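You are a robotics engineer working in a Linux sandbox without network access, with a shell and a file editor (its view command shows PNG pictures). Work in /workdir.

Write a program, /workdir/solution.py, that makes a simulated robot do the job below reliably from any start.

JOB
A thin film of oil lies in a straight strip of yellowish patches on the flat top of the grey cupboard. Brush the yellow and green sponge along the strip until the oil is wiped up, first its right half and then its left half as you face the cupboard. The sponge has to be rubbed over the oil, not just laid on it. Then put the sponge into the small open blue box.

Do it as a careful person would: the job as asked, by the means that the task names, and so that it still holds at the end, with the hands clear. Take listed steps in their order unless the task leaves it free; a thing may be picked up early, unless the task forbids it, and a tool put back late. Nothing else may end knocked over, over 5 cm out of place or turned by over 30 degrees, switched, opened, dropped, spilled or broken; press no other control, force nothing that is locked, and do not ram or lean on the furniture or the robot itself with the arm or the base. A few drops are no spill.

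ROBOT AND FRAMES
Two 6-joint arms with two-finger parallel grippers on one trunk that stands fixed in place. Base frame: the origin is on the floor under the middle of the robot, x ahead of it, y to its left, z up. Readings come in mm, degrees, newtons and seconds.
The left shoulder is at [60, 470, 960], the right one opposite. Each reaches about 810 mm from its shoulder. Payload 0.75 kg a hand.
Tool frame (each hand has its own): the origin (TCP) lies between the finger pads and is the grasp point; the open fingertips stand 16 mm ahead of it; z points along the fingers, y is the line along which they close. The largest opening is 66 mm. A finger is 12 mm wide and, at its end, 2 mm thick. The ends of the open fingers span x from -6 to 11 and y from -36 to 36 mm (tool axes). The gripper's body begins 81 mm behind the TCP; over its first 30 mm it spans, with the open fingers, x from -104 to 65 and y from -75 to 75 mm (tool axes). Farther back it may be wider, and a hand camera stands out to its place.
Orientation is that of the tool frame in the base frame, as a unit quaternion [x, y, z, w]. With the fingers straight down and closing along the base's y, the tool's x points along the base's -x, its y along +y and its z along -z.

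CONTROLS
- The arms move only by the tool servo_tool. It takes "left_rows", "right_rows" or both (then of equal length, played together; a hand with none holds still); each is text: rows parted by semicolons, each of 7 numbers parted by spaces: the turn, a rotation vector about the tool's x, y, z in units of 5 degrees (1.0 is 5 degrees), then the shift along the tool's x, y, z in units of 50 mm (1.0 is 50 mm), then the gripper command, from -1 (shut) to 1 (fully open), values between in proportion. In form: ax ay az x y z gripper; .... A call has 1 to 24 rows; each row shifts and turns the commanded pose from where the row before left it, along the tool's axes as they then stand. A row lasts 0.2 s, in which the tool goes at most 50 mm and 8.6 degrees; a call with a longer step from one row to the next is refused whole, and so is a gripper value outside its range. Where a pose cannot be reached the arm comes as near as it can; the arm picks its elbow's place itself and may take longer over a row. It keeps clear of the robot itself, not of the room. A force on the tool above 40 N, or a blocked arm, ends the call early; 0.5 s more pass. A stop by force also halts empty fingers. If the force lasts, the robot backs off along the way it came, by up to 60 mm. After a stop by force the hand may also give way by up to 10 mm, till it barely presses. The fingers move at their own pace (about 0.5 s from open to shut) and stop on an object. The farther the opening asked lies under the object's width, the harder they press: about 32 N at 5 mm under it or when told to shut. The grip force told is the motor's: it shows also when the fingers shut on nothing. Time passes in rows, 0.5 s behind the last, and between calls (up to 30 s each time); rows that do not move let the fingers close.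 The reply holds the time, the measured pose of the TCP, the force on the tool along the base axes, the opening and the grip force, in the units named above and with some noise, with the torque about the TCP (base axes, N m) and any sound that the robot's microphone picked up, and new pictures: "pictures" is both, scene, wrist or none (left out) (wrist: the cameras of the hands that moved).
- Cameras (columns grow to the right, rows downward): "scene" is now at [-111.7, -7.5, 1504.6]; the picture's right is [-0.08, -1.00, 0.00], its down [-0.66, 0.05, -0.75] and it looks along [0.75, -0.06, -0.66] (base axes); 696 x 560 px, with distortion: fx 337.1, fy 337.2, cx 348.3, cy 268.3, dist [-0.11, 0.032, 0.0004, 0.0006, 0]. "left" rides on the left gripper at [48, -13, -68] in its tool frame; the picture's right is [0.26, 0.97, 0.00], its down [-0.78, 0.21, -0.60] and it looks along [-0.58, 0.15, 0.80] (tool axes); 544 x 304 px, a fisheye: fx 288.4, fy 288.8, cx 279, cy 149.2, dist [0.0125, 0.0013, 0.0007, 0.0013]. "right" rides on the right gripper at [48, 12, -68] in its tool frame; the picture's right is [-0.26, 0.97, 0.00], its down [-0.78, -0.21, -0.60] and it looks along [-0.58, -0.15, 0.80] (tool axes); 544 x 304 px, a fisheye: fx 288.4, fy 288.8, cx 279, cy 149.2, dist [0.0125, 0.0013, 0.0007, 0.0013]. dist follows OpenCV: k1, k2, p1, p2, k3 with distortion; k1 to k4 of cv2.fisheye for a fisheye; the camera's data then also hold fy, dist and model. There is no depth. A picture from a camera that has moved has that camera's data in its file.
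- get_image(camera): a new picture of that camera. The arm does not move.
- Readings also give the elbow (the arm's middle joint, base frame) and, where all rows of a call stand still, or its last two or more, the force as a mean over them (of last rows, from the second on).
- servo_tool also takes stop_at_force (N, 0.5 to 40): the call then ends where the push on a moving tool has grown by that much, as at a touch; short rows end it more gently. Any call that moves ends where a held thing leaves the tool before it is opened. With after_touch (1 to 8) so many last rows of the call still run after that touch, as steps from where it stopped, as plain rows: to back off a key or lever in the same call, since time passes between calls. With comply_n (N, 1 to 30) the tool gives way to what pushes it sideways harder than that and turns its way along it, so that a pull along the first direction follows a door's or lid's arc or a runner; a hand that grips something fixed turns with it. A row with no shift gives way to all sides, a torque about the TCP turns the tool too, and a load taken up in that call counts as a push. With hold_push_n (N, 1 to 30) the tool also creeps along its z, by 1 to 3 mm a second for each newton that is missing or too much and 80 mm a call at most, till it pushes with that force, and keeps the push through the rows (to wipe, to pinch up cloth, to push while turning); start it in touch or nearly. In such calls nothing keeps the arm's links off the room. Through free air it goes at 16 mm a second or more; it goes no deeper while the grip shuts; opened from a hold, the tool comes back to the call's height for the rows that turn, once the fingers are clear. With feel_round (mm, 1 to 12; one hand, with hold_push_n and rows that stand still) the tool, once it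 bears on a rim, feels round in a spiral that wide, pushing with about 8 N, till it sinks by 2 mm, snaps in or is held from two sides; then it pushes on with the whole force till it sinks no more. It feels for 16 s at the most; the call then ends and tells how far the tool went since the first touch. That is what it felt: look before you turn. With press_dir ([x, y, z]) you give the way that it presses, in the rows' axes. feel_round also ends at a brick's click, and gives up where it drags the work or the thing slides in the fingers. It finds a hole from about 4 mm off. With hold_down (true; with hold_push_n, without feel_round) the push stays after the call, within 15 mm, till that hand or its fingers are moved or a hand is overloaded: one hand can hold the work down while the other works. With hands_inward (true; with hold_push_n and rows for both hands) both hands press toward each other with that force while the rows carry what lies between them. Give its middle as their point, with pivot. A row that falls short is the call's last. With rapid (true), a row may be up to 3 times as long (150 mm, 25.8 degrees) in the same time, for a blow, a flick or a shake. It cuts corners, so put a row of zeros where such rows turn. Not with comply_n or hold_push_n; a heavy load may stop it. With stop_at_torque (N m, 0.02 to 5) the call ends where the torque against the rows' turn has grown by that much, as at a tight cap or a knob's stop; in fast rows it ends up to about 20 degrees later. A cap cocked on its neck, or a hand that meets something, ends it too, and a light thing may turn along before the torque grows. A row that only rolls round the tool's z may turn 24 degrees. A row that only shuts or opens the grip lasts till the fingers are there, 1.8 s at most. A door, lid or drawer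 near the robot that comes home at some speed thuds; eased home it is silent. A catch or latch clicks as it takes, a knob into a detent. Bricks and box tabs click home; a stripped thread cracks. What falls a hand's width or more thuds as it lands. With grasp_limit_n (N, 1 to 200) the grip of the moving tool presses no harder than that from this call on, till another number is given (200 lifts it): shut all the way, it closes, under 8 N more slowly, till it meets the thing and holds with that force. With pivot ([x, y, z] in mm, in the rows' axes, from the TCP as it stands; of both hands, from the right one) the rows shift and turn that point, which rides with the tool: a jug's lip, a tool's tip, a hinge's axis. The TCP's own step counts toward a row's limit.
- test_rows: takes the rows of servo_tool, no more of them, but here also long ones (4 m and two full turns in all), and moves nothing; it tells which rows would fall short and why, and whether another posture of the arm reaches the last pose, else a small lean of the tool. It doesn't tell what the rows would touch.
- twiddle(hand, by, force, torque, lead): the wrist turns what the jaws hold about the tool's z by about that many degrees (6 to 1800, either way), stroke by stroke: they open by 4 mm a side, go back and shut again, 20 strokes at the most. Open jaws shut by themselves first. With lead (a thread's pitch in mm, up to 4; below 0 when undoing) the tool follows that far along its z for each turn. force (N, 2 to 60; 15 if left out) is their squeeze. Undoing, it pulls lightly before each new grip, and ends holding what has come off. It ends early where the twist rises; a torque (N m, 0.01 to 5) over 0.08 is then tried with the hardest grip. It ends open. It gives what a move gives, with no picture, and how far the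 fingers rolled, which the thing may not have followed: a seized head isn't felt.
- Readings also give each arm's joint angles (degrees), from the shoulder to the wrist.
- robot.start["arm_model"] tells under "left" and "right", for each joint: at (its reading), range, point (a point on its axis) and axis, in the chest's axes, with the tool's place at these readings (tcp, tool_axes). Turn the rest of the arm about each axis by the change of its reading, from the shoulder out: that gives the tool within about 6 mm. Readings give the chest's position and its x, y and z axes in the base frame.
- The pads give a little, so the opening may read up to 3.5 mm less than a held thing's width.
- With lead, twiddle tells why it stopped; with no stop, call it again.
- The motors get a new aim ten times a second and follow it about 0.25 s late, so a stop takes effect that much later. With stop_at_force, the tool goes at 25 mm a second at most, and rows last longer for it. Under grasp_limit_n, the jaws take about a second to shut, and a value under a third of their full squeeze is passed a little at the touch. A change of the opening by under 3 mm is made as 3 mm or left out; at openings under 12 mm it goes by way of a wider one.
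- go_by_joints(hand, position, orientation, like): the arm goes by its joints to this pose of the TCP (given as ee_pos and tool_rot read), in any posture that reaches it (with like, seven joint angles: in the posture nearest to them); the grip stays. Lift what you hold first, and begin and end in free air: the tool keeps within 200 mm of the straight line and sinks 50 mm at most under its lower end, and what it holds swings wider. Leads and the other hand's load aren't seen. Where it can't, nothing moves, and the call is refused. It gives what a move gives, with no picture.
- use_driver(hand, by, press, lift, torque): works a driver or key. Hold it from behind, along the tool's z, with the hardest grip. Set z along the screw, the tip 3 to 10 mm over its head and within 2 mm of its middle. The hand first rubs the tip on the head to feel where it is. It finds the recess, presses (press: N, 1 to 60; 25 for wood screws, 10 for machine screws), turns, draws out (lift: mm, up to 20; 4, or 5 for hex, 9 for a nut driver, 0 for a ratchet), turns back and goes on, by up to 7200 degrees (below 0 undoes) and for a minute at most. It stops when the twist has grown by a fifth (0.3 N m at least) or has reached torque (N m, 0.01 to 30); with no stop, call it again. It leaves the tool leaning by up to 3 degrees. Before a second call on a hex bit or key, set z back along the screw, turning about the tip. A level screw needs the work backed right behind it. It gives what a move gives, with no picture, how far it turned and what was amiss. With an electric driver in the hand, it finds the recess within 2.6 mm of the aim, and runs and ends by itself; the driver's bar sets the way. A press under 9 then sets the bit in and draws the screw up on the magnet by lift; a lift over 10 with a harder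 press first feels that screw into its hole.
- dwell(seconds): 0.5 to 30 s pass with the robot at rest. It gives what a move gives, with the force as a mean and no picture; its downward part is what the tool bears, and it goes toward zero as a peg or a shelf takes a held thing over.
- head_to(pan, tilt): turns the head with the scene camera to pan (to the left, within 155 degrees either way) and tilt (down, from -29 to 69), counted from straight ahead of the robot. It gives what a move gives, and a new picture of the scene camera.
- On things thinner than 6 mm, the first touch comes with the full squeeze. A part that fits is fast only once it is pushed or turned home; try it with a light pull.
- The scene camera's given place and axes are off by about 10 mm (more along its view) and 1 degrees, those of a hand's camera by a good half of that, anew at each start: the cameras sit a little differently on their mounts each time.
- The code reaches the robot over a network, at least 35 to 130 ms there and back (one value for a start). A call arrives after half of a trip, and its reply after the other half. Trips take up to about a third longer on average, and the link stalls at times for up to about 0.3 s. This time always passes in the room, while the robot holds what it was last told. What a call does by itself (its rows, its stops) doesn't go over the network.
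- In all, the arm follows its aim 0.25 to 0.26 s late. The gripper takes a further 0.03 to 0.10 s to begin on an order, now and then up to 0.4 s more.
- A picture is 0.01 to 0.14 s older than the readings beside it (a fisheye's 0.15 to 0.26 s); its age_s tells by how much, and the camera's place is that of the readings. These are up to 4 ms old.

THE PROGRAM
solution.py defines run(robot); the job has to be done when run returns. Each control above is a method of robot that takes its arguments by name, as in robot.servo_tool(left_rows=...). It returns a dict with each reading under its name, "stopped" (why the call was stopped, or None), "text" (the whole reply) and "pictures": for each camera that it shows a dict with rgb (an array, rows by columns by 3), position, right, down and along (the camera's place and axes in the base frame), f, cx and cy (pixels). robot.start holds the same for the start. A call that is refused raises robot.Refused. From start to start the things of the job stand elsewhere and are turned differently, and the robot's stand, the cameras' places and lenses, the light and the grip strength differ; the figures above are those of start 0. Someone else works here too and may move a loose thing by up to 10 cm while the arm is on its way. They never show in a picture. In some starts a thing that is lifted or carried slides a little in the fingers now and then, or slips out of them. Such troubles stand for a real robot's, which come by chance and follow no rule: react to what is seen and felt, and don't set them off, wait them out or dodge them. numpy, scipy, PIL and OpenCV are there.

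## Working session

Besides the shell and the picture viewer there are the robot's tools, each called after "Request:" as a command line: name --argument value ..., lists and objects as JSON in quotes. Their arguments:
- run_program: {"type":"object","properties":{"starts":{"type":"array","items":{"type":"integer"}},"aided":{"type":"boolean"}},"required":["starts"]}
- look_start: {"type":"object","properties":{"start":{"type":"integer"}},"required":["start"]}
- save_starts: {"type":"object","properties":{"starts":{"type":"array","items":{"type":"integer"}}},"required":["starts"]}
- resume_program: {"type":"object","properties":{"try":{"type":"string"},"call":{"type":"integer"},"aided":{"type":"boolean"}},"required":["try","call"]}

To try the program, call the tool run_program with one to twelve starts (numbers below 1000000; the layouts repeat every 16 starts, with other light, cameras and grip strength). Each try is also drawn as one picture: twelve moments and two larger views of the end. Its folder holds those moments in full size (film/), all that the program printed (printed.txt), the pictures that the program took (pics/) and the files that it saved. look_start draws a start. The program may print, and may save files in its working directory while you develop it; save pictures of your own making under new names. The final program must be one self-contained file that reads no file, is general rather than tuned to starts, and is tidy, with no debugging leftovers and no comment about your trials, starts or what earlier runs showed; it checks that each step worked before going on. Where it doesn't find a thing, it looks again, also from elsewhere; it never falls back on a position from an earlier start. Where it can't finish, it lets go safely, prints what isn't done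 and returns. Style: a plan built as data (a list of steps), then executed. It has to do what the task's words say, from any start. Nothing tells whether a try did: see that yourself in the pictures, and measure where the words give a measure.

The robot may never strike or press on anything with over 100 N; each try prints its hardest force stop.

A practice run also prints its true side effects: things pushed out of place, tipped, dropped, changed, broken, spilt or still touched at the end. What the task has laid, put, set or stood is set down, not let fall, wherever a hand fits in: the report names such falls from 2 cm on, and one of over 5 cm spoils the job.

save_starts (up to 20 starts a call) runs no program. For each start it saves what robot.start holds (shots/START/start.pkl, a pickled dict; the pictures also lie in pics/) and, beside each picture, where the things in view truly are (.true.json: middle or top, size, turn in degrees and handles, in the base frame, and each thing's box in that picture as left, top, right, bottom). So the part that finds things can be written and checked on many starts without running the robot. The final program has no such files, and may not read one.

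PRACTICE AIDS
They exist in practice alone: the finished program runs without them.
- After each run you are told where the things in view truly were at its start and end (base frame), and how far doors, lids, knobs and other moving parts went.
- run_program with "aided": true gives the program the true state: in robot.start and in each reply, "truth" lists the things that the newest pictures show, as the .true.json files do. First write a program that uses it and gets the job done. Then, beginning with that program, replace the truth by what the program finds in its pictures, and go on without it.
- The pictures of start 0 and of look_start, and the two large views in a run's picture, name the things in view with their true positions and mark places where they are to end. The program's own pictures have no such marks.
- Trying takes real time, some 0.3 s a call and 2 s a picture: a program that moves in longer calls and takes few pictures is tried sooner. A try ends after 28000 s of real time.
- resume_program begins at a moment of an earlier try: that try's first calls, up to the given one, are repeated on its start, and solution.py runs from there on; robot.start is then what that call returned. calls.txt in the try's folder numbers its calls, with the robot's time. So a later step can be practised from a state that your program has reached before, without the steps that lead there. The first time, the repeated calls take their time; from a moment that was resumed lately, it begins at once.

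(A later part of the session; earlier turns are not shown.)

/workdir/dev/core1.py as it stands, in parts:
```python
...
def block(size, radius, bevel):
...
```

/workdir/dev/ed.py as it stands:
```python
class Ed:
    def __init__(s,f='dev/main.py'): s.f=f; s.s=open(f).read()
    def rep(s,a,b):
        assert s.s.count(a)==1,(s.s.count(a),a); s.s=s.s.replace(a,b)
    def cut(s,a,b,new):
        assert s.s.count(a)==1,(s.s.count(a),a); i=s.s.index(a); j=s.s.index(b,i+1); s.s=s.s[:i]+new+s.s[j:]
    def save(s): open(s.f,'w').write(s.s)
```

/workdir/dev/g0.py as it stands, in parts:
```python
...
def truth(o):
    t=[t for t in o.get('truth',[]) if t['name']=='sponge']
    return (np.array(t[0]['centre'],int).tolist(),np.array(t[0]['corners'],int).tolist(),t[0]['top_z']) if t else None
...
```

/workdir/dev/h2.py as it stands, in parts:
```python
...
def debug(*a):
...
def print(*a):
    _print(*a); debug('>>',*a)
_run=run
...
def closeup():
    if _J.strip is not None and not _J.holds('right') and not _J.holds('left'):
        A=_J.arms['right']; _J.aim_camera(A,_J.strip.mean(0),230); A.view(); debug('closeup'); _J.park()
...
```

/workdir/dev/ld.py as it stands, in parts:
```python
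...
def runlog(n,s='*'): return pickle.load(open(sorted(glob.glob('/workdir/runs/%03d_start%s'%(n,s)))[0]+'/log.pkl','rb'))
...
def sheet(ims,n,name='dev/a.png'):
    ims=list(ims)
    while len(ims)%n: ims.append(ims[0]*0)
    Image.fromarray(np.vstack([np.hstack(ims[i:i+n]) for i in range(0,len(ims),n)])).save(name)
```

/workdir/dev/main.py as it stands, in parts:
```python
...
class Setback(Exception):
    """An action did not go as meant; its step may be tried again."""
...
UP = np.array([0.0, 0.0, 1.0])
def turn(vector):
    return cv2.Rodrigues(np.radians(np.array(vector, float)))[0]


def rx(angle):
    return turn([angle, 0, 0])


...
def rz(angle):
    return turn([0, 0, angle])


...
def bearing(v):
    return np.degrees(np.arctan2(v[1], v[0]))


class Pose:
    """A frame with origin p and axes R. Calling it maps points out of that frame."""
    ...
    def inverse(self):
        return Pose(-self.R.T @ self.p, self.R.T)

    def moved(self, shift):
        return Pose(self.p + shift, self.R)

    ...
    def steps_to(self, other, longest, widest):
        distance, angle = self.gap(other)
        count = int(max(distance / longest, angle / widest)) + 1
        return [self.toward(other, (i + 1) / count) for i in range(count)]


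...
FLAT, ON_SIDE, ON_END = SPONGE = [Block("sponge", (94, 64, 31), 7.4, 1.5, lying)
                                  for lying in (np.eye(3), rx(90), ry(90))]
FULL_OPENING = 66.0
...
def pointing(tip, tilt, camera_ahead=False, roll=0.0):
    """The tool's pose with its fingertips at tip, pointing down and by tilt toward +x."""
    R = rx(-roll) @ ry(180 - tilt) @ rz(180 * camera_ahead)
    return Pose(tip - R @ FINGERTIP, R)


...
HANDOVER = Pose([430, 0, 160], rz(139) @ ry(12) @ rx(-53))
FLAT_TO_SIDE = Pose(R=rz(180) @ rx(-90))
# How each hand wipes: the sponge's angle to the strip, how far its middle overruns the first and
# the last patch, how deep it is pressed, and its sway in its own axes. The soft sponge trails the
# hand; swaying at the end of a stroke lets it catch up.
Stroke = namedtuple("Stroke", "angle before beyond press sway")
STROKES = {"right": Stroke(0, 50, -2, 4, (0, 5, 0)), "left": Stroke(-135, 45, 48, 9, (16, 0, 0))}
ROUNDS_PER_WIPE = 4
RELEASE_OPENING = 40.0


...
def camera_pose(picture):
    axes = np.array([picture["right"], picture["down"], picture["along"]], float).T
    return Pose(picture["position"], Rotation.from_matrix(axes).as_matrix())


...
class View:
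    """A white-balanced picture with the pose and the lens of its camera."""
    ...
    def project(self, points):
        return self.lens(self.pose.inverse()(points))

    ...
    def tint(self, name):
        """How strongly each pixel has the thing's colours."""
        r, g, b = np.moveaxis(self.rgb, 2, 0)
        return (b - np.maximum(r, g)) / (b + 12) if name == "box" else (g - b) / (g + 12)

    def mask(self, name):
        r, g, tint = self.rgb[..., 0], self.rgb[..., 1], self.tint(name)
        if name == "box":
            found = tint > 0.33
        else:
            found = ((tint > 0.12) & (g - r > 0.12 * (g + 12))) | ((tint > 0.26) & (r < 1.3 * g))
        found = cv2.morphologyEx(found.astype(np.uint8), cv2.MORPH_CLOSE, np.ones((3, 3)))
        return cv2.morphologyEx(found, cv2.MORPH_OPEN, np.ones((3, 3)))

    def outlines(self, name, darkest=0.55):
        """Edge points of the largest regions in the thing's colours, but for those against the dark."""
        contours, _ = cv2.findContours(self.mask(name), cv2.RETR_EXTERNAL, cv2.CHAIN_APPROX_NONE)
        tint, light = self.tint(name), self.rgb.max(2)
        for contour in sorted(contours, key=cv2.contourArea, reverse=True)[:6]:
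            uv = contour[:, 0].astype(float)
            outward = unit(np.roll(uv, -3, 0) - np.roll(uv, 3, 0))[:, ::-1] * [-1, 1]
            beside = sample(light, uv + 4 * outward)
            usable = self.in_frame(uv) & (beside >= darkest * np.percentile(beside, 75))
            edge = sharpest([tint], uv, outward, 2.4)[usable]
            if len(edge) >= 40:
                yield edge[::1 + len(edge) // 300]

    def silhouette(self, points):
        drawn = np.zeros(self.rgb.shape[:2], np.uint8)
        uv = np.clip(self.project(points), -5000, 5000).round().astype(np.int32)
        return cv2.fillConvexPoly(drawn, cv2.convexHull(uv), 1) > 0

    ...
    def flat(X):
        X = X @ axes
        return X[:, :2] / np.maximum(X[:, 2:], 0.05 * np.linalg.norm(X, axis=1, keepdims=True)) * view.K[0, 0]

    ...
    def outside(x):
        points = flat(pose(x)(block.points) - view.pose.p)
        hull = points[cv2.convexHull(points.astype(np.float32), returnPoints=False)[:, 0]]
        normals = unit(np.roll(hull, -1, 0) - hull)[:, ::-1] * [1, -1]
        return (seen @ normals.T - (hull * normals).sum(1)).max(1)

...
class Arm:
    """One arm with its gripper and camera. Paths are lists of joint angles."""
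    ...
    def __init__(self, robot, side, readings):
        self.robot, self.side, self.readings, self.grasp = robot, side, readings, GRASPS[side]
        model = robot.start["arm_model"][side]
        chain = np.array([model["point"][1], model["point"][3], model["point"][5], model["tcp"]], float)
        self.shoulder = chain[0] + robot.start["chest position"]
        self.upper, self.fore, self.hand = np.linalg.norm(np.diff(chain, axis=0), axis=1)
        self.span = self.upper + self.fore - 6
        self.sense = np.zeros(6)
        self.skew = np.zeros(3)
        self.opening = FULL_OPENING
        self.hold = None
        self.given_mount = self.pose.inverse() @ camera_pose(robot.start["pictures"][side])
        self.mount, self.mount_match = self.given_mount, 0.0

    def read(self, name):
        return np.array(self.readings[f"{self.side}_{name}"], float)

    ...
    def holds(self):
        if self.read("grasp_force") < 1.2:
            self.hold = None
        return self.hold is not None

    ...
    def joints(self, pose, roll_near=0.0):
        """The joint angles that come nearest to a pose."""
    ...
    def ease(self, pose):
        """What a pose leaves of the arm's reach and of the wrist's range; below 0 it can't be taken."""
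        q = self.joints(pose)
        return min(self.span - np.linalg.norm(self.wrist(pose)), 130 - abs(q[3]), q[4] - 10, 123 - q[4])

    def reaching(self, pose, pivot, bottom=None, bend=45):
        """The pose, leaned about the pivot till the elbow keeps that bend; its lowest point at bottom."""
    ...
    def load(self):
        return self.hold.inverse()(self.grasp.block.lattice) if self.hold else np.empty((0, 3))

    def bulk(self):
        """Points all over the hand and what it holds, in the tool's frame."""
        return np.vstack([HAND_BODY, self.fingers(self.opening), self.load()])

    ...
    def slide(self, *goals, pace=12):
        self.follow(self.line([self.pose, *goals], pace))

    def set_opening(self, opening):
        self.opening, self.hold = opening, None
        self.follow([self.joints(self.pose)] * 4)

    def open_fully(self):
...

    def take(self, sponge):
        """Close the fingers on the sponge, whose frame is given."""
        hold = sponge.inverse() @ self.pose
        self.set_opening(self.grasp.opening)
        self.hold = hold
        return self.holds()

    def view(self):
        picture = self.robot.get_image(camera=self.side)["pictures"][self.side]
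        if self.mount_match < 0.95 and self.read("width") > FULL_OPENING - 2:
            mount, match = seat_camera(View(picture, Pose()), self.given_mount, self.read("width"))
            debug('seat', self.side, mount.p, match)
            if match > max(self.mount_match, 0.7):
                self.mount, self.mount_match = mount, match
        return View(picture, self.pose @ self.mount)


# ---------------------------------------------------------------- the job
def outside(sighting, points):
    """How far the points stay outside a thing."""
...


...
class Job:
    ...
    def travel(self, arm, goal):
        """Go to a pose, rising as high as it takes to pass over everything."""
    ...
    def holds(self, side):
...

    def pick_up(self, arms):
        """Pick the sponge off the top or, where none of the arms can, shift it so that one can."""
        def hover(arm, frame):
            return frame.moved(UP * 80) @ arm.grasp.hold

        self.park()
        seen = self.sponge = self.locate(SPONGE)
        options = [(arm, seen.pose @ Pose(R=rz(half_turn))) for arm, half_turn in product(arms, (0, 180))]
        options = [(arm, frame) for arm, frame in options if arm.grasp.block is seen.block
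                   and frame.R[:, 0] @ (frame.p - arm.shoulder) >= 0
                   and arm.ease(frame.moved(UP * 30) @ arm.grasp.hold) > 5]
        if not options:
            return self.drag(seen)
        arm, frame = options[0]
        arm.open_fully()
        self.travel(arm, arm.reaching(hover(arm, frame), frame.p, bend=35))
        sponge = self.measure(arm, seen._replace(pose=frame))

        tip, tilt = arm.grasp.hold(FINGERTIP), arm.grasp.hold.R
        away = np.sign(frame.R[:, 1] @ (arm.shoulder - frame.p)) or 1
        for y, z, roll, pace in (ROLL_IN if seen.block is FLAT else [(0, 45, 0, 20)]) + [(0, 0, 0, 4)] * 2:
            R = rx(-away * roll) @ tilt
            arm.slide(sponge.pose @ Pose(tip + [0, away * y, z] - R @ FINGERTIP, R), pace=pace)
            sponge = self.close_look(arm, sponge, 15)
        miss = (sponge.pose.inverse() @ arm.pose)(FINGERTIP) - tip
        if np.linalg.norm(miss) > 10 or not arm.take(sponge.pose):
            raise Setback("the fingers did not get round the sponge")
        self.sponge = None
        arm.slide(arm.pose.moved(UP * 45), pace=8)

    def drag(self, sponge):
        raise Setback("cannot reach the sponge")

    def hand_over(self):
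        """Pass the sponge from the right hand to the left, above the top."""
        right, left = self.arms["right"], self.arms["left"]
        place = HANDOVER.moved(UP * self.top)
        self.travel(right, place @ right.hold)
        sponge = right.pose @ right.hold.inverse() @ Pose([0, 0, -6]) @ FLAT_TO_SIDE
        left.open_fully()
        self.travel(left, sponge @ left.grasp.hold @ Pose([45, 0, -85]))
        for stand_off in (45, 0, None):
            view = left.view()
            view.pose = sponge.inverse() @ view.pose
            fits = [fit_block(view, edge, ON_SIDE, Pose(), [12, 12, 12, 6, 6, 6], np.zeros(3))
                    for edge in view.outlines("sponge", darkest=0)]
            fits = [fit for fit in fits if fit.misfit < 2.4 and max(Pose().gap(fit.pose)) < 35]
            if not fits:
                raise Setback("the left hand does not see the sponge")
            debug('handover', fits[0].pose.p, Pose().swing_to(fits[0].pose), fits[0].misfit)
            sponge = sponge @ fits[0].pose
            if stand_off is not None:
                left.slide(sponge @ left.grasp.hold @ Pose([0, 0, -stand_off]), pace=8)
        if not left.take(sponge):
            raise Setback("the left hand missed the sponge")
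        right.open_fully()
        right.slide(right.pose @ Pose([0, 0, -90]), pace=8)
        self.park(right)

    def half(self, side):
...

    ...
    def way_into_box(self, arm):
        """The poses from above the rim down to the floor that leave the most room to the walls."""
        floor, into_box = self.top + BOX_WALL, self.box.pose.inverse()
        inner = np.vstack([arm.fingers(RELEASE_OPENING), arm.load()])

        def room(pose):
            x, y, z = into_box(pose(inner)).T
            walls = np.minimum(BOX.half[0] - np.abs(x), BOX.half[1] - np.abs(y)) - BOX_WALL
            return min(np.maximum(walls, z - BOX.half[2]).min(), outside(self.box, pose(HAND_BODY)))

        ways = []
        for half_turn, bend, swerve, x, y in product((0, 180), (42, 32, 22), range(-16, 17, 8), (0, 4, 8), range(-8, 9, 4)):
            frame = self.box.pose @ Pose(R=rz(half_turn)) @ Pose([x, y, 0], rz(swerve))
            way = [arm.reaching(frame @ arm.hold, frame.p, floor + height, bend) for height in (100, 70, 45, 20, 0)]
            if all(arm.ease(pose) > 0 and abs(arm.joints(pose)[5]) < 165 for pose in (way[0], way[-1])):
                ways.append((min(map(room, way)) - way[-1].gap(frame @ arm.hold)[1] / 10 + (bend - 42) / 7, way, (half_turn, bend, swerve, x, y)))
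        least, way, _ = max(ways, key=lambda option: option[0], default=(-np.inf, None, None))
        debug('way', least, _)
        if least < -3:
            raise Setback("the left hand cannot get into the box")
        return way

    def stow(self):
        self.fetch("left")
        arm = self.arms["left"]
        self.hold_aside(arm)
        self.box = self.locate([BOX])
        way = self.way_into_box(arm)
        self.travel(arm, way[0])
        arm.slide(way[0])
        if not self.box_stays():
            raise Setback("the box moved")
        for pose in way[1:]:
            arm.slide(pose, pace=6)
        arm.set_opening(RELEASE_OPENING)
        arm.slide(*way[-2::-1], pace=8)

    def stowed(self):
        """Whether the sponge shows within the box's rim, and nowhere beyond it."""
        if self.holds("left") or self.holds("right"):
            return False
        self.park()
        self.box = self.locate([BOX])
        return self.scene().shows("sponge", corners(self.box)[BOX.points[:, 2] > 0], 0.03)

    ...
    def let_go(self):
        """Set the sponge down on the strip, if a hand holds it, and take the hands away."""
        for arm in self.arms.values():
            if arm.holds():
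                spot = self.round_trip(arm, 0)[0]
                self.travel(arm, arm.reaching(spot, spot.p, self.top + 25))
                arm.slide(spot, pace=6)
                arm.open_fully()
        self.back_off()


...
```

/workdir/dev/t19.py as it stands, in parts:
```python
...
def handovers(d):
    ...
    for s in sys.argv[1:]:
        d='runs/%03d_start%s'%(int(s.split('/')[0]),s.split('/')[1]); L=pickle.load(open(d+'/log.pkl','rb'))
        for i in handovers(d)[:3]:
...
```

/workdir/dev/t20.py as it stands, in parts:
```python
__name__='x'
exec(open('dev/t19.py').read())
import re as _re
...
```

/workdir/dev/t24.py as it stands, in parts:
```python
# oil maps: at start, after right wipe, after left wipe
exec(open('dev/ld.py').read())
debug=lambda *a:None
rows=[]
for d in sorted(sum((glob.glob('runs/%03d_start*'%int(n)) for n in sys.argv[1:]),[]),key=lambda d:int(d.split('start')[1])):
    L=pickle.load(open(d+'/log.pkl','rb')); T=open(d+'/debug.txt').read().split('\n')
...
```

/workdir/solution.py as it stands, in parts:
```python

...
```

View /workdir/dev/a.png

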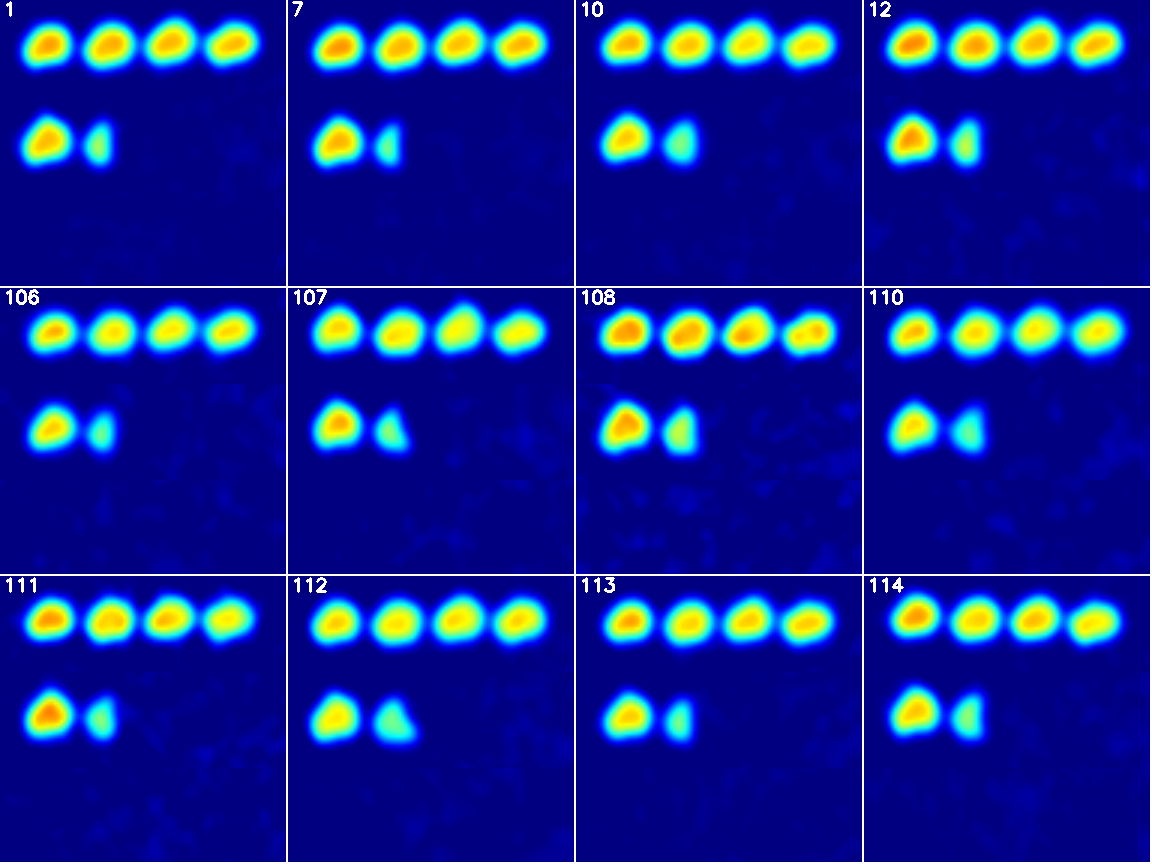

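```bash
cd /workdir; cp dev/main.py dev/main_v2.py; cat > /tmp/e.py <<'E'
exec(open('dev/ed.py').read())
e=Ed()
e.rep('Stroke(0, 50, -2, 4,','Stroke(0, 50, -18, 4,')
e.cut('    def mask(self, name):','        tint, light = self.tint(name)','''    def mask(self, name, glare=False):
        """The pixels in the thing's colours; with glare, also those in a washed-out green."""
        r, g, b = np.moveaxis(self.rgb, 2, 0)
        if name == "box":
            found = self.tint(name) > 0.33
        else:
            green = g - np.maximum(r, b) > np.minimum(0.12 * (g + 12), 4.5 if glare else np.inf)
            found = green | ((self.tint(name) > 0.26) & (r < 1.3 * g))
        found = cv2.morphologyEx(found.astype(np.uint8), cv2.MORPH_CLOSE, np.ones((3, 3)))
        return cv2.morphologyEx(found, cv2.MORPH_OPEN, np.ones((3, 3)))

    def outlines(self, name, darkest=0.55, glare=False):
        """Edge points of the largest regions in the thing's colours, but for those against the dark."""
        contours, _ = cv2.findContours(self.mask(name, glare), cv2.RETR_EXTERNAL, cv2.CHAIN_APPROX_NONE)
''')
e.rep('''Pose(), [12, 12, 12, 6, 6, 6], np.zeros(3))
                    for edge in view.outlines("sponge", darkest=0)]''','''Pose(), [12, 12, 12, 1, 4, 2], np.zeros(3))
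                    for edge in view.outlines("sponge", darkest=0, glare=True)]''')
e.cut('    def take(self, sponge):','    def view(self):','''    def take(self, sponge):
        """Close the fingers on the sponge, whose frame is given; they centre and square it."""
        hold = sponge.inverse() @ self.pose
        squaring = turn(np.degrees(np.cross(hold.R[:, 1], self.grasp.hold.R[:, 1])))
        self.set_opening(self.grasp.opening)
        self.hold = Pose(hold.p * [1, 0, 1], squaring @ hold.R)
        return self.holds()

    def draw_off(self, goal, opening):
        """Open and withdraw to a pose. The sponge may cling to a finger, so they flutter on the way."""
        self.set_opening(opening)
        for pose in self.pose.steps_to(goal, 8, 8):
            self.opening = opening - 5
            self.slide(pose)
            self.set_opening(opening)

''')
e.cut('''        for pose in way[1:]:
            arm.slide(pose, pace=6)
        arm.set_opening(RELEASE_OPENING)''','    def stowed(self):','''        self.set_down(arm, way, RELEASE_OPENING)

    def set_down(self, arm, way, opening):
        """Lower the sponge along a way, come back up and see that it has stayed behind."""
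        resting = way[-1](arm.load())
        for _ in range(3):
            for pose in way[1:]:
                arm.slide(pose, pace=6)
            arm.draw_off(way[2], opening)
            arm.slide(way[1], way[0], pace=8)
            view = arm.view()
            debug('left behind', view.mask("sponge").sum(), view.silhouette(resting).sum())
            if view.mask("sponge").sum() < 1.8 * view.silhouette(resting).sum():
                return
        raise Setback("the sponge clings to the fingers")

''')
e.rep('for height in (100, 70, 45, 20, 0)]','for height in DESCENT]')
e.rep('RELEASE_OPENING = 40.0\n','DESCENT = (100, 70, 45, 20, 0)\nRELEASE_OPENING = 40.0\n')
e.rep('''                self.travel(arm, arm.reaching(spot, spot.p, self.top + 25))
                arm.slide(spot, pace=6)
                arm.open_fully()
''','''                way = [arm.reaching(spot, spot.p, self.top + height, bend=30) for height in DESCENT]
                self.travel(arm, way[0])
                self.set_down(arm, way, FULL_OPENING)
''')
e.rep('''                   and arm.ease(frame.moved(UP * 30) @ arm.grasp.hold) > 5]''','''                   and arm.ease(frame.moved(UP * 30) @ arm.grasp.hold) > 5
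                   and outside(self.box, (frame @ arm.grasp.hold)(arm.bulk())) > 15]''')
e.cut('    def drag(self, sponge):','    def hand_over','''    def drag(self, sponge):
        """Press the fingertips on the sponge and draw it toward the robot; if it stands, tip it flat."""
        start = sponge.pose(UP * (sponge.block.half[2] - 9))
        shift = np.r_[WITHIN_REACH - start[:2], 0]
        if sponge.block is not FLAT:
            across = sponge.pose.R[:, sponge.block.half.argmin()]
            shift = across * np.copysign(60, across @ shift)
        for arm in sorted(self.arms.values(), key=lambda arm: np.linalg.norm(start - arm.shoulder)):
            poses = [arm.reaching(Pose(tip, rz(bearing(tip - arm.shoulder))) @ pointing(np.zeros(3), 15), tip)
                     for tip in (start + UP * 60, start, start + shift, start + shift + UP * 60)]
            swept = [pose(arm.bulk()) for a, b in zip(poses, poses[1:]) for pose in a.steps_to(b, 20, 20)]
            if min(map(arm.ease, poses)) > 0 and outside(self.box, np.vstack(swept)) > 5:
                arm.set_opening(20)
                self.travel(arm, poses[0])
                arm.slide(*poses[1:], pace=6)
                return
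        raise Setback("neither hand can get at the sponge")

''')
e.rep('FLAT_TO_SIDE = Pose(R=rz(180) @ rx(-90))\n','FLAT_TO_SIDE = Pose(R=rz(180) @ rx(-90))\nWITHIN_REACH = np.array([410.0, -70.0])\n')
e.save()
E
python3 /tmp/e.py; cat dev/main.py dev/h2.py > solution.py
```

```text
(no output)
```

Request:
run_program --starts '[110,106,200,201,202,203,204,205,206,207,208,209]' --aided true

```text
start 110: the program ran to its end; ended at 215 s after 100 calls; force stops 0; side effects: none; picture: runs/022_start110/film.png
truly, at the start (base frame, mm): sponge middle [495.0, -190.0, 916.0]; sample box middle [486.0, 256.0, 940.0], turned -79.0 degrees
truly, at the end (base frame, mm): sponge middle [497.0, 248.0, 936.0]; sample box middle [485.0, 256.0, 940.0], turned -79.0 degrees
Done: the oil is wiped up and the sponge is in the box.

start 106: the program ran to its end; ended at 228 s after 99 calls; force stops 0; side effects: none; picture: runs/022_start106/film.png
truly, at the start (base frame, mm): sponge middle [535.0, -201.0, 916.0]; sample box middle [619.0, 274.0, 940.0], turned -137.0 degrees
truly, at the end (base frame, mm): sponge middle [624.0, 266.0, 936.0]; sample box middle [620.0, 270.0, 940.0], turned -136.0 degrees
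Done: the oil is wiped up and the sponge is in the box.

start 200: the program ran to its end; ended at 242 s after 101 calls; force stops 0; side effects: none; picture: runs/022_start200/film.png
truly, at the start (base frame, mm): sponge middle [396.0, -167.0, 916.0]; sample box middle [583.0, 242.0, 940.0], turned 118.0 degrees
truly, at the end (base frame, mm): sponge middle [586.0, 245.0, 936.0]; sample box middle [586.0, 243.0, 940.0], turned 118.0 degrees
Done: the oil is wiped up and the sponge is in the box.

start 201: the program ran to its end; ended at 227 s after 103 calls; force stops 0; side effects: none; picture: runs/022_start201/film.png
truly, at the start (base frame, mm): sponge middle [422.0, -240.0, 916.0]; sample box middle [408.0, 276.0, 940.0], turned -97.0 degrees
truly, at the end (base frame, mm): sponge middle [398.0, 277.0, 936.0]; sample box middle [407.0, 276.0, 940.0], turned -97.0 degrees
Done: the oil is wiped up and the sponge is in the box.

start 202: the program ran to its end; ended at 229 s after 98 calls; force stops 0; side effects: none; picture: runs/022_start202/film.png
truly, at the start (base frame, mm): sponge middle [535.0, -201.0, 916.0]; sample box middle [619.0, 274.0, 940.0], turned -137.0 degrees
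truly, at the end (base frame, mm): sponge middle [620.0, 276.0, 936.0]; sample box middle [620.0, 271.0, 940.0], turned -137.0 degrees
Done: the oil is wiped up and the sponge is in the box.

start 203: the program ran to its end; ended at 229 s after 100 calls; force stops 0; side effects: none; picture: runs/022_start203/film.png
truly, at the start (base frame, mm): sponge middle [523.0, -118.0, 916.0]; sample box middle [641.0, 233.0, 940.0], turned 91.0 degrees
truly, at the end (base frame, mm): sponge middle [641.0, 229.0, 936.0]; sample box middle [641.0, 233.0, 940.0], turned 91.0 degrees
Done: the oil is wiped up and the sponge is in the box.

start 204: the program ran to its end; ended at 224 s after 99 calls; force stops 0; side effects: none; picture: runs/022_start204/film.png
truly, at the start (base frame, mm): sponge middle [402.0, -245.0, 916.0]; sample box middle [499.0, 415.0, 940.0], turned -104.0 degrees
truly, at the end (base frame, mm): sponge middle [500.0, 421.0, 936.0]; sample box middle [503.0, 413.0, 940.0], turned -104.0 degrees
Done: the oil is wiped up and the sponge is in the box.

start 205: the program ran to its end; ended at 227 s after 97 calls; force stops 0; side effects: none; picture: runs/022_start205/film.png
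truly, at the start (base frame, mm): sponge middle [506.0, -90.0, 916.0]; sample box middle [598.0, 317.0, 940.0], turned -24.0 degrees
truly, at the end (base frame, mm): sponge middle [605.0, 318.0, 936.0]; sample box middle [598.0, 317.0, 940.0], turned -24.0 degrees
Done: the oil is wiped up and the sponge is in the box.

start 206: the program ran to its end; ended at 217 s after 101 calls; force stops 0; side effects: none; picture: runs/022_start206/film.png
truly, at the start (base frame, mm): sponge middle [495.0, -190.0, 916.0]; sample box middle [486.0, 256.0, 940.0], turned -79.0 degrees
truly, at the end (base frame, mm): sponge middle [491.0, 243.0, 936.0]; sample box middle [485.0, 256.0, 940.0], turned -79.0 degrees
Done: the oil is wiped up and the sponge is in the box.

start 207: the program ran to its end; ended at 221 s after 97 calls; force stops 0; side effects: none; picture: runs/022_start207/film.png
truly, at the start (base frame, mm): sponge middle [429.0, -191.0, 916.0]; sample box middle [589.0, 285.0, 940.0], turned -18.0 degrees
truly, at the end (base frame, mm): sponge middle [607.0, 286.0, 936.0]; sample box middle [589.0, 285.0, 940.0], turned -18.0 degrees
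Done: the oil is wiped up and the sponge is in the box.

start 208: the program ran to its end; ended at 215 s after 99 calls; force stops 0; side effects: none; picture: runs/022_start208/film.png
truly, at the start (base frame, mm): sponge middle [417.0, -277.0, 916.0]; sample box middle [483.0, 262.0, 940.0], turned -15.0 degrees
truly, at the end (base frame, mm): sponge middle [482.0, 265.0, 936.0]; sample box middle [483.0, 262.0, 940.0], turned -15.0 degrees
Done: the oil is wiped up and the sponge is in the box.

start 209: the program ran to its end; ended at 216 s after 98 calls; force stops 0; side effects: none; picture: runs/022_start209/film.png
truly, at the start (base frame, mm): sponge middle [470.0, -263.0, 916.0]; sample box middle [471.0, 248.0, 940.0], turned -143.0 degrees
truly, at the end (base frame, mm): sponge middle [473.0, 251.0, 936.0]; sample box middle [473.0, 245.0, 940.0], turned -143.0 degrees
Done: the oil is wiped up and the sponge is in the box.
```

```bash
cd /workdir; python3 dev/t24.py 22; grep -E "left behind|oil (left|right)" runs/022_*/debug.txt | cut -c10-
```

```text
runs/022_start106 [[1, -2, 90, 104], [-1, 0, 1, 1]]
runs/022_start110 [[1, 0, 100, 101], [-2, 4, -1, -5]]
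runs/022_start200 [[1, -1, 100, 103], [-2, 3, 2, -1]]
runs/022_start201 [[3, 1, 100, 106], [-4, 6, 3, 1]]
runs/022_start202 [[3, 0, 90, 105], [-1, 1, 1, 0]]
runs/022_start203 [[6, -2, 102, 102], [0, 2, 0, -7]]
runs/022_start204 [[2, 1, 98, 103], [-2, 3, 2, 0]]
runs/022_start205 [[3, -1, 103, 105], [-1, 1, 0, -4]]
runs/022_start206 [[3, -2, 104, 103], [-2, 1, 0, -5]]
runs/022_start207 [[2, 0, 84, 101], [-2, 2, 1, -2]]
runs/022_start208 [[4, -1, 95, 106], [-1, 3, -2, -5]]
runs/022_start209 [[4, -1, 76, 102], [-3, 2, 1, -2]]
start106/debug.txt:[45] oil right 0.008 1.00
start106/debug.txt:[70] oil left 0.010 1.00
start106/debug.txt:[93] left behind 3888 4089
start110/debug.txt:[45] oil right 0.013 1.00
start110/debug.txt:[69] oil left 0.005 1.00
start110/debug.txt:[93] left behind 5072 6067
start200/debug.txt:[48] oil right 0.013 1.00
start200/debug.txt:[72] oil left 0.015 1.00
start200/debug.txt:[95] left behind 2718 3443
start201/debug.txt:[46] oil right 0.012 1.00
start201/debug.txt:[71] oil left 0.012 1.00
start201/debug.txt:[96] left behind 5123 5458
start202/debug.txt:[45] oil right 0.007 1.00
start202/debug.txt:[69] oil left 0.005 1.00
start202/debug.txt:[92] left behind 3228 3132
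start203/debug.txt:[47] oil right 0.016 1.00
start203/debug.txt:[71] oil left 0.012 1.00
start203/debug.txt:[94] left behind 1970 2685
start204/debug.txt:[46] oil right 0.008 1.00
start204/debug.txt:[70] oil left 0.006 1.00
start204/debug.txt:[93] left behind 4867 5402
start205/debug.txt:[44] oil right 0.008 1.00
start205/debug.txt:[68] oil left 0.006 1.00
start205/debug.txt:[91] left behind 4178 4956
start206/debug.txt:[44] oil right 0.009 1.00
start206/debug.txt:[68] oil left 0.009 1.00
start206/debug.txt:[94] left behind 4718 5499
start207/debug.txt:[44] oil right 0.005 1.00
start207/debug.txt:[68] oil left 0.005 1.00
start207/debug.txt:[91] left behind 3000 4623
start208/debug.txt:[46] oil right 0.010 1.00
start208/debug.txt:[69] oil left 0.002 1.00
start208/debug.txt:[93] left behind 2762 3443
start209/debug.txt:[45] oil right 0.007 1.00
start209/debug.txt:[69] oil left 0.004 1.00
start209/debug.txt:[92] left behind 3594 4043
```

```bash
cd /workdir; cat > dev/t25.py <<'E'
__name__='x'
exec(open('dev/t19.py').read())
ims=[]
for d in sorted(glob.glob('runs/%03d_start*'%int(sys.argv[1]))):
    L=pickle.load(open(d+'/log.pkl','rb')); H=handovers(d)
    if not H: continue
    v=View(L[H[0]][2]['pictures']['left'],Pose()); im=v.rgb[:150,250:520]; im=im/np.median(im)*140; m=im.mean(2,keepdims=True); im=np.clip(m+(im-m)*2,0,255).astype(np.uint8)
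    im=cv2.resize(im,None,fx=1.4,fy=1.4); cv2.putText(im,d.split('start')[1],(5,20),0,.6,(0,255,255),2); ims.append(im)
sheet(ims,4)
E
python3 dev/t25.py 22
cat > dev/e10.py <<'E'


# fault injection: open the fingers for a moment at a chosen point
LAY={(417,-277):0,(470,-263):1,(396,-167):8,(422,-240):9,(535,-201):10,(523,-118):11,(402,-245):12,(506,-90):13,(495,-190):14,(429,-191):15}
def exp(r):
    c=[t['centre'] for t in r.start['truth'] if 'sponge' in t['name']]
    st={'n':0,'done':False,'phase':None}
    def mode():
        c=r.truth0['centre']; return MODES[LAY[int(c[0]),int(c[1])]]
    orig=Arm.play
    def play(s,path):
        if 'truth0' not in r.__dict__ and 'sponge' in r.truth: r.truth0=r.truth['sponge']
        if s.hold is not None and not st['done']:
            ph=[l for l in _D if '==' in l][-1]; key,side,n=mode()
            if key in ph and s.side==side:
                st['n']+=1
                if st['n']==n:
                    st['done']=True; k=len(path)//2; orig(s,path[:k]); print('INJECT',mode())
                    r.servo_tool(**{s.side+'_rows':'0 0 0 0 0 0 1; 0 0 0 0 0 0 1; 0 0 0 0 0 -0.6 1; 0 0 0 0 0 0.3 1; 0 0 0 0 0 -0.8 1'})
                    r.servo_tool(**{s.side+'_rows':';'.join(['0 0 0 0 0 0 %f'%(s.opening/33-1)]*2)},pictures='scene'); print(r.truth['sponge']['centre'])
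                    path=[s.joints(s.pose)]
            
        return orig(s,path)
    Arm.play=play
    try: _run(r)
    finally: Arm.play=orig
    closeup()
MODES={0:('right half','right',1),1:('right half','right',3),8:('pass','right',1),9:('left half','left',1),10:('left half','left',3),11:('left half','left',2),12:('put the','left',1),13:('left half','left',4),14:('left half','left',3),15:('put the','left',1)}
E
cat dev/main.py dev/h2.py dev/e10.py > solution.py
```

```text
(no output)
```

View /workdir/dev/a.png

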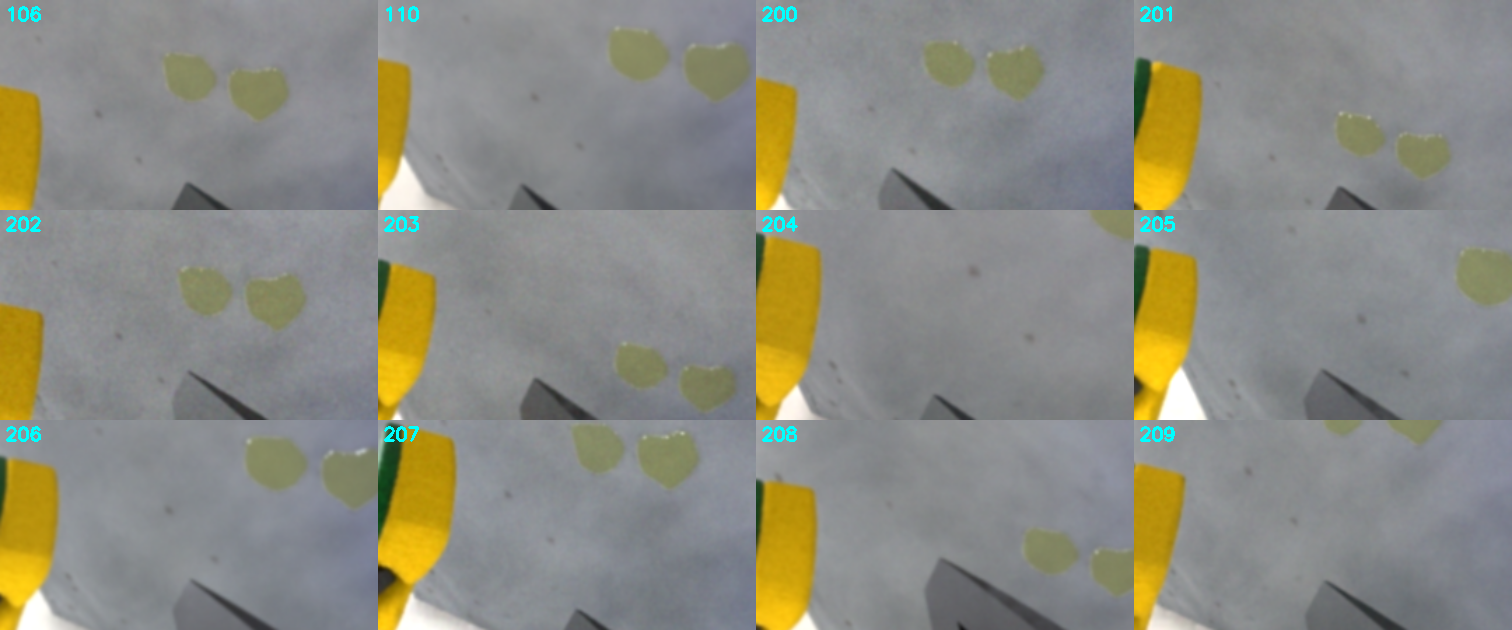

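Request:
run_program --starts '[200,201,202,203,204,205,206,207,208,209]' --aided true

```text
start 200: the program ran to its end; ended at 271 s after 130 calls; force stops 0; side effects: none; picture: runs/023_start200/film.png
truly, at the start (base frame, mm): sponge middle [396.0, -167.0, 916.0]; sample box middle [583.0, 242.0, 940.0], turned 118.0 degrees
truly, at the end (base frame, mm): sponge middle [585.0, 244.0, 936.0]; sample box middle [583.0, 242.0, 940.0], turned 118.0 degrees
INJECT ('pass', 'right', 1)
[452.0, -60.0, 916.0]
Setback in 'pass the sponge to the left hand': the sponge slipped out of the fingers
Done: the oil is wiped up and the sponge is in the box.

start 201: the program ran to its end; ended at 172 s after 91 calls; force stops 0; side effects: none; picture: runs/023_start201/film.png
truly, at the start (base frame, mm): sponge middle [422.0, -240.0, 916.0]; sample box middle [408.0, 276.0, 940.0], turned -97.0 degrees
truly, at the end (base frame, mm): sponge middle [455.0, -10.0, 932.0]; sample box middle [408.0, 276.0, 940.0], turned -97.0 degrees
INJECT ('left half', 'left', 1)
[455.0, -10.0, 932.0]
Setback in 'wipe the left half of the strip': the sponge slipped out of the fingers
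Setback in 'wipe the left half of the strip': the sponge is no longer where it was
Setback in 'wipe the left half of the strip': the sponge is no longer where it was
Not done: wipe the left half of the strip; put the sponge into the box and take the hands away

start 202: the program ran to its end; ended at 304 s after 136 calls; force stops 0; side effects: none; picture: runs/023_start202/film.png
truly, at the start (base frame, mm): sponge middle [535.0, -201.0, 916.0]; sample box middle [619.0, 274.0, 940.0], turned -137.0 degrees
truly, at the end (base frame, mm): sponge middle [613.0, 267.0, 936.0]; sample box middle [616.0, 273.0, 940.0], turned -135.0 degrees
INJECT ('left half', 'left', 3)
[484.0, 7.0, 932.0]
Setback in 'wipe the left half of the strip': the sponge slipped out of the fingers
Done: the oil is wiped up and the sponge is in the box.

start 203: the program ran to its end; ended at 320 s after 150 calls; force stops 0; side effects: none; picture: runs/023_start203/film.png
truly, at the start (base frame, mm): sponge middle [523.0, -118.0, 916.0]; sample box middle [641.0, 233.0, 940.0], turned 91.0 degrees
truly, at the end (base frame, mm): sponge middle [643.0, 232.0, 936.0]; sample box middle [641.0, 233.0, 940.0], turned 91.0 degrees
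INJECT ('left half', 'left', 2)
[530.0, 92.0, 916.0]
Setback in 'wipe the left half of the strip': the sponge slipped out of the fingers
Done: the oil is wiped up and the sponge is in the box.

start 204: the program ran to its end; ended at 275 s after 118 calls; force stops 0; side effects: none; picture: runs/023_start204/film.png
truly, at the start (base frame, mm): sponge middle [402.0, -245.0, 916.0]; sample box middle [499.0, 415.0, 940.0], turned -104.0 degrees
truly, at the end (base frame, mm): sponge middle [412.0, -95.0, 916.0]; sample box middle [499.0, 415.0, 940.0], turned -104.0 degrees
INJECT ('put the', 'left', 1)
[383.0, 273.0, 947.0]
Setback in 'put the sponge into the box and take the hands away': the sponge slipped out of the fingers
Setback in 'put the sponge into the box and take the hands away': the sponge is no longer where it was
Setback in 'put the sponge into the box and take the hands away': the sponge is no longer where it was
Not done: put the sponge into the box and take the hands away

start 205: the program ran to its end; ended at 361 s after 157 calls; force stops 0; side effects: none; picture: runs/023_start205/film.png
truly, at the start (base frame, mm): sponge middle [506.0, -90.0, 916.0]; sample box middle [598.0, 317.0, 940.0], turned -24.0 degrees
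truly, at the end (base frame, mm): sponge middle [609.0, 314.0, 936.0]; sample box middle [597.0, 315.0, 940.0], turned -20.0 degrees
INJECT ('left half', 'left', 4)
[498.0, 139.0, 916.0]
Setback in 'wipe the left half of the strip': the sponge slipped out of the fingers
Done: the oil is wiped up and the sponge is in the box.

start 206: the program ran to its end; ended at 238 s after 119 calls; force stops 0; side effects: none; picture: runs/023_start206/film.png
truly, at the start (base frame, mm): sponge middle [495.0, -190.0, 916.0]; sample box middle [486.0, 256.0, 940.0], turned -79.0 degrees
truly, at the end (base frame, mm): sponge middle [477.0, 55.0, 932.0]; sample box middle [486.0, 256.0, 940.0], turned -79.0 degrees
INJECT ('left half', 'left', 3)
[477.0, 55.0, 932.0]
Setback in 'wipe the left half of the strip': the sponge slipped out of the fingers
Setback in 'wipe the left half of the strip': the sponge is no longer where it was
Setback in 'wipe the left half of the strip': the sponge is no longer where it was
Not done: wipe the left half of the strip; put the sponge into the box and take the hands away

start 207: the program ran to its end; ended at 304 s after 144 calls; force stops 0; side effects: none; picture: runs/023_start207/film.png
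truly, at the start (base frame, mm): sponge middle [429.0, -191.0, 916.0]; sample box middle [589.0, 285.0, 940.0], turned -18.0 degrees
truly, at the end (base frame, mm): sponge middle [606.0, 285.0, 936.0]; sample box middle [589.0, 285.0, 940.0], turned -18.0 degrees
INJECT ('put the', 'left', 1)
[593.0, 159.0, 916.0]
Setback in 'put the sponge into the box and take the hands away': the sponge slipped out of the fingers
Done: the oil is wiped up and the sponge is in the box.

start 208: the program ran to its end; ended at 255 s after 130 calls; force stops 0; side effects: none; picture: runs/023_start208/film.png
truly, at the start (base frame, mm): sponge middle [417.0, -277.0, 916.0]; sample box middle [483.0, 262.0, 940.0], turned -15.0 degrees
truly, at the end (base frame, mm): sponge middle [478.0, 253.0, 936.0]; sample box middle [481.0, 259.0, 940.0], turned -15.0 degrees
INJECT ('right half', 'right', 1)
[458.0, -148.0, 916.0]
Setback in 'wipe the right half of the strip': the sponge slipped out of the fingers
Done: the oil is wiped up and the sponge is in the box.

start 209: the program ran to its end; ended at 260 s after 129 calls; force stops 0; side effects: none; picture: runs/023_start209/film.png
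truly, at the start (base frame, mm): sponge middle [470.0, -263.0, 916.0]; sample box middle [471.0, 248.0, 940.0], turned -143.0 degrees
truly, at the end (base frame, mm): sponge middle [474.0, 251.0, 936.0]; sample box middle [472.0, 247.0, 940.0], turned -143.0 degrees
INJECT ('right half', 'right', 3)
[417.0, -109.0, 916.0]
Setback in 'wipe the right half of the strip': the sponge slipped out of the fingers
Done: the oil is wiped up and the sponge is in the box.
```

```bash
cd /workdir; for s in 201 206 204; do echo "--- $s"; sed -n '/INJECT/,$p' runs/023_start$s/debug.txt | cut -c1-170; done
```

```text
--- 201
[59] >> INJECT ('left half', 'left', 1)
[61] >> [455.0, -10.0, 932.0]
[62] >> Setback in 'wipe the left half of the strip': the sponge slipped out of the fingers
[65] == wipe the left half of the strip
[66] found sponge sponge32 [458.   -6.  935.8] hd -58.1 mis 0.30 ERR [3.  4.  3.8]
[69] close sponge32 [462.2  -1.9 930. ] hd -57.2 mis 0.30 ERR [ 7.2  8.1 -2. ] tip [-24.2   2.8  92.4] slant [4.4 1.  0.9]
[70] shows sponge 1406 1278 0
[70] skew left [-3.  -3.3 -0.8] sponge32 [455.8  -8.  930.4] hd -58.1 mis 0.30 ERR [ 0.8  2.  -1.6]
[70] aligned [-3.5  0.8 -8.4 -0.2 -0.6  0.3] 899.85 [[509, -69], [512, -19], [510, 31], [513, 82]]
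[72] close sponge32 [459.   -4.6 929. ] hd -58.0 mis 0.37 ERR [ 4.   5.4 -3. ] tip [-15.4  -1.7  51.1] slant [ 2.9 -1.3  0.2]
[74] close sponge32 [463.2  -1.5 926.7] hd -52.2 mis 1.62 ERR [ 8.2  8.5 -5.3] tip [-16.4  -3.7  12.5] slant [-0.2 -2.7  5.8]
[74] >> Setback in 'wipe the left half of the strip': the sponge is no longer where it was
[77] == wipe the left half of the strip
[78] found sponge sponge32 [456.2  -8.  931.8] hd -57.9 mis 0.32 ERR [ 1.2  2.  -0.2]
[80] close sponge32 [457.3  -7.6 929.1] hd -58.0 mis 0.28 ERR [ 2.3  2.4 -2.9] tip [-22.7   1.7  88.3] slant [ 1.4 -0.4 -0.1]
[81] shows sponge 1386 1287 0
[81] skew left [-4.3 -2.7 -0.7] sponge32 [454.8  -8.3 928.9] hd -57.9 mis 0.28 ERR [-0.2  1.7 -3.1]
[81] aligned [-3.6  1.1 -8.  -0.2 -0.6  0.4] 899.12 [[508, -69], [511, -19], [509, 31], [512, 82]]
[83] close sponge32 [458.6  -5.5 926.6] hd -57.8 mis 0.56 ERR [ 3.6  4.5 -5.4] tip [-16.7  -1.6  52.4] slant [ 3.1 -0.7  0.1]
[85] close sponge32 [465.1  -0.7 926.9] hd -50.1 mis 1.84 ERR [10.1  9.3 -5.1] tip [-16.5  -6.3   9.9] slant [ 0.1 -2.9  7.7]
[85] >> Setback in 'wipe the left half of the strip': the sponge is no longer where it was
[88] >> Not done: wipe the left half of the strip; put the sponge into the box and take the hands away
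[90] closeup
--- 206
[63] >> INJECT ('left half', 'left', 3)
[65] >> [477.0, 55.0, 932.0]
[66] >> Setback in 'wipe the left half of the strip': the sponge slipped out of the fingers
[69] == wipe the left half of the strip
[82] found sponge sponge32 [489.6  65.6 932.8] hd -21.0 mis 0.33 ERR [12.6 10.6  0.8]
[85] close sponge32 [471.6  51.5 935.9] hd -23.5 mis 0.33 ERR [-5.4 -3.5  3.9] tip [-4.  25.1 86. ] slant [ 1.6  0.5 -2.5]
[86] shows sponge 1085 632 2
[86] skew left [-2.1 -0.7 -0.9] sponge32 [472.5  48.4 936.6] hd -21.0 mis 0.33 ERR [-4.5 -6.6  4.6]
[86] aligned [ 10.5  11.  -35.5  -1.5   0.6   1.2] 902.76 [[441, -35], [445, 16], [445, 67], [448, 119]]
[88] close sponge32 [472.9  51.  933.6] hd -20.7 mis 0.33 ERR [-4.1 -4.   1.6] tip [-16.8  -1.8  52.9] slant [ 1.2 -0.5  0.3]
[90] close sponge32 [472.6  53.6 933.5] hd -18.8 mis 1.52 ERR [-4.4 -1.4  1.5] tip [-16.3  -2.    6.2] slant [-0.1 -0.9  1.9]
[90] >> Setback in 'wipe the left half of the strip': the sponge is no longer where it was
[93] == wipe the left half of the strip
[106] found sponge sponge32 [487.5  63.7 934.8] hd -20.8 mis 0.33 ERR [10.5  8.7  2.8]
[108] close sponge32 [472.2  49.1 937.4] hd -21.0 mis 0.33 ERR [-4.8 -5.9  5.4] tip [-4.6 25.  85.8] slant [ 1.1  0.5 -0.2]
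[109] shows sponge 1013 453 128
[111] close sponge32 [472.7  50.8 932.8] hd -20.8 mis 0.33 ERR [-4.3 -4.2  0.8] tip [-17.8  -1.2  53.1] slant [ 1.2 -0.3  0.2]
[113] close sponge32 [474.9  55.2 932. ] hd -17.2 mis 1.62 ERR [-2.1  0.2 -0. ] tip [-18.7  -4.4   8.3] slant [-0.4 -2.3  3.5]
[113] >> Setback in 'wipe the left half of the strip': the sponge is no longer where it was
[116] >> Not done: wipe the left half of the strip; put the sponge into the box and take the hands away
[118] closeup
--- 204
[71] >> INJECT ('put the', 'left', 1)
[73] >> [383.0, 273.0, 947.0]
[74] >> Setback in 'put the sponge into the box and take the hands away': the sponge slipped out of the fingers
[78] found box box40 [499.1 417.6 940.3] hd -13.9 mis 0.20 ERR [0.1 2.6 0.3]
[79] shows sponge 1396 0 6
[79] == put the sponge into the box and take the hands away
[80] found sponge sponge47 [377.4 280.9 947.3] hd -64.8 mis 0.83 ERR [-5.6  7.9  0.3]
[86] found sponge sponge32 [387.5 208.3 932.3] hd -69.6 mis 0.33 ERR [-16.5  -4.7  16.3]
[89] close sponge32 [378.4 252.2 946.6] hd -68.1 mis 0.32 ERR [-25.6  39.2  30.6] tip [24.9 -3.5 72. ] slant [ 2.8 -0.5  1.5]
[90] shows sponge 1275 1168 0
[90] skew left [-1.2  0.  -1.2] sponge32 [374.7 251.6 946.5] hd -69.6 mis 0.32 ERR [-29.3  38.6  30.5]
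[90] aligned [-49.4  -3.   41.8  -0.6   0.2   4.7] 908.28 [[379, 78], [385, 123], [387, 169], [393, 216]]
[92] close sponge32 [377.4 248.5 955.5] hd -71.0 mis 1.17 ERR [-26.6  35.5  39.5] tip [-21.5  -3.7  40.7] slant [-1.   1.5 -1.4]
[94] close sponge32 [383.3 247.6 938.4] hd -71.3 mis 1.38 ERR [-20.7  34.6  22.4] tip [-20.5  -3.5  24.5] slant [ 4.7  1.1 -0.3]
[94] >> Setback in 'put the sponge into the box and take the hands away': the sponge is no longer where it was
[98] found box box40 [497.8 430.1 948.3] hd -17.7 mis 0.40 ERR [-1.2 15.1  8.3]
[99] shows sponge 1576 0 0
[99] == put the sponge into the box and take the hands away
[100] found sponge sponge15 [392.3 246.6 923.8] hd -75.8 mis 0.35 ERR [-11.7  33.6   7.8]
[108] found sponge sponge15 [369.8 -36.7 923.8] hd -82.8 mis 0.52 ERR [-42.2  58.3   7.8]
[110] close sponge15 [ 349.2 -103.9  934.4] hd 101.4 mis 1.82 ERR [-62.8  -8.9  18.4] tip [ 62.1 -30.   69.4] slant [6.1 0.9 4.2]
[110] >> Setback in 'put the sponge into the box and take the hands away': the sponge is no longer where it was
[114] found box box40 [497.9 430.1 948.3] hd -17.8 mis 0.40 ERR [-1.1 15.1  8.3]
[115] shows sponge 1561 0 0
[115] >> Not done: put the sponge into the box and take the hands away
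[117] closeup
```

```bash
cd /workdir; cat > dev/mix.py <<'E'
# mix.py run/start/i,j ...
exec(open('dev/ld.py').read())
ims=[]
for a in sys.argv[1:]:
    n,s,I=a.split('/'); L=runlog(int(n),s)
    for i in map(int,I.split(',')):
        for k,p in L[i][2]['pictures'].items():
            v=View(p,camera_pose(p)); im=(255*(np.clip(v.rgb,0,255)/255)**.7).astype(np.uint8)
            if k=='scene':
                c=v.project(np.array([470,90,940.])); w=int(p['f']*.42); h=w*304//544
                im=cv2.resize(cv2.getRectSubPix(im,(2*w,2*h),(float(c[0]),float(c[1]))),(544,304),interpolation=cv2.INTER_CUBIC)
            else:
                for e in v.outlines('sponge'):
                    for u in e: cv2.circle(im,tuple(u.round().astype(int).tolist()),1,(255,0,0),-1)
            cv2.putText(im,f'{s} {i} {k}',(5,20),0,.7,(0,255,255),2); ims.append(im)
sheet(ims,3)
E
python3 dev/mix.py 23/201/72,74 23/206/70,90 23/204/80,86,89,92,94
```

```text
(no output)
```

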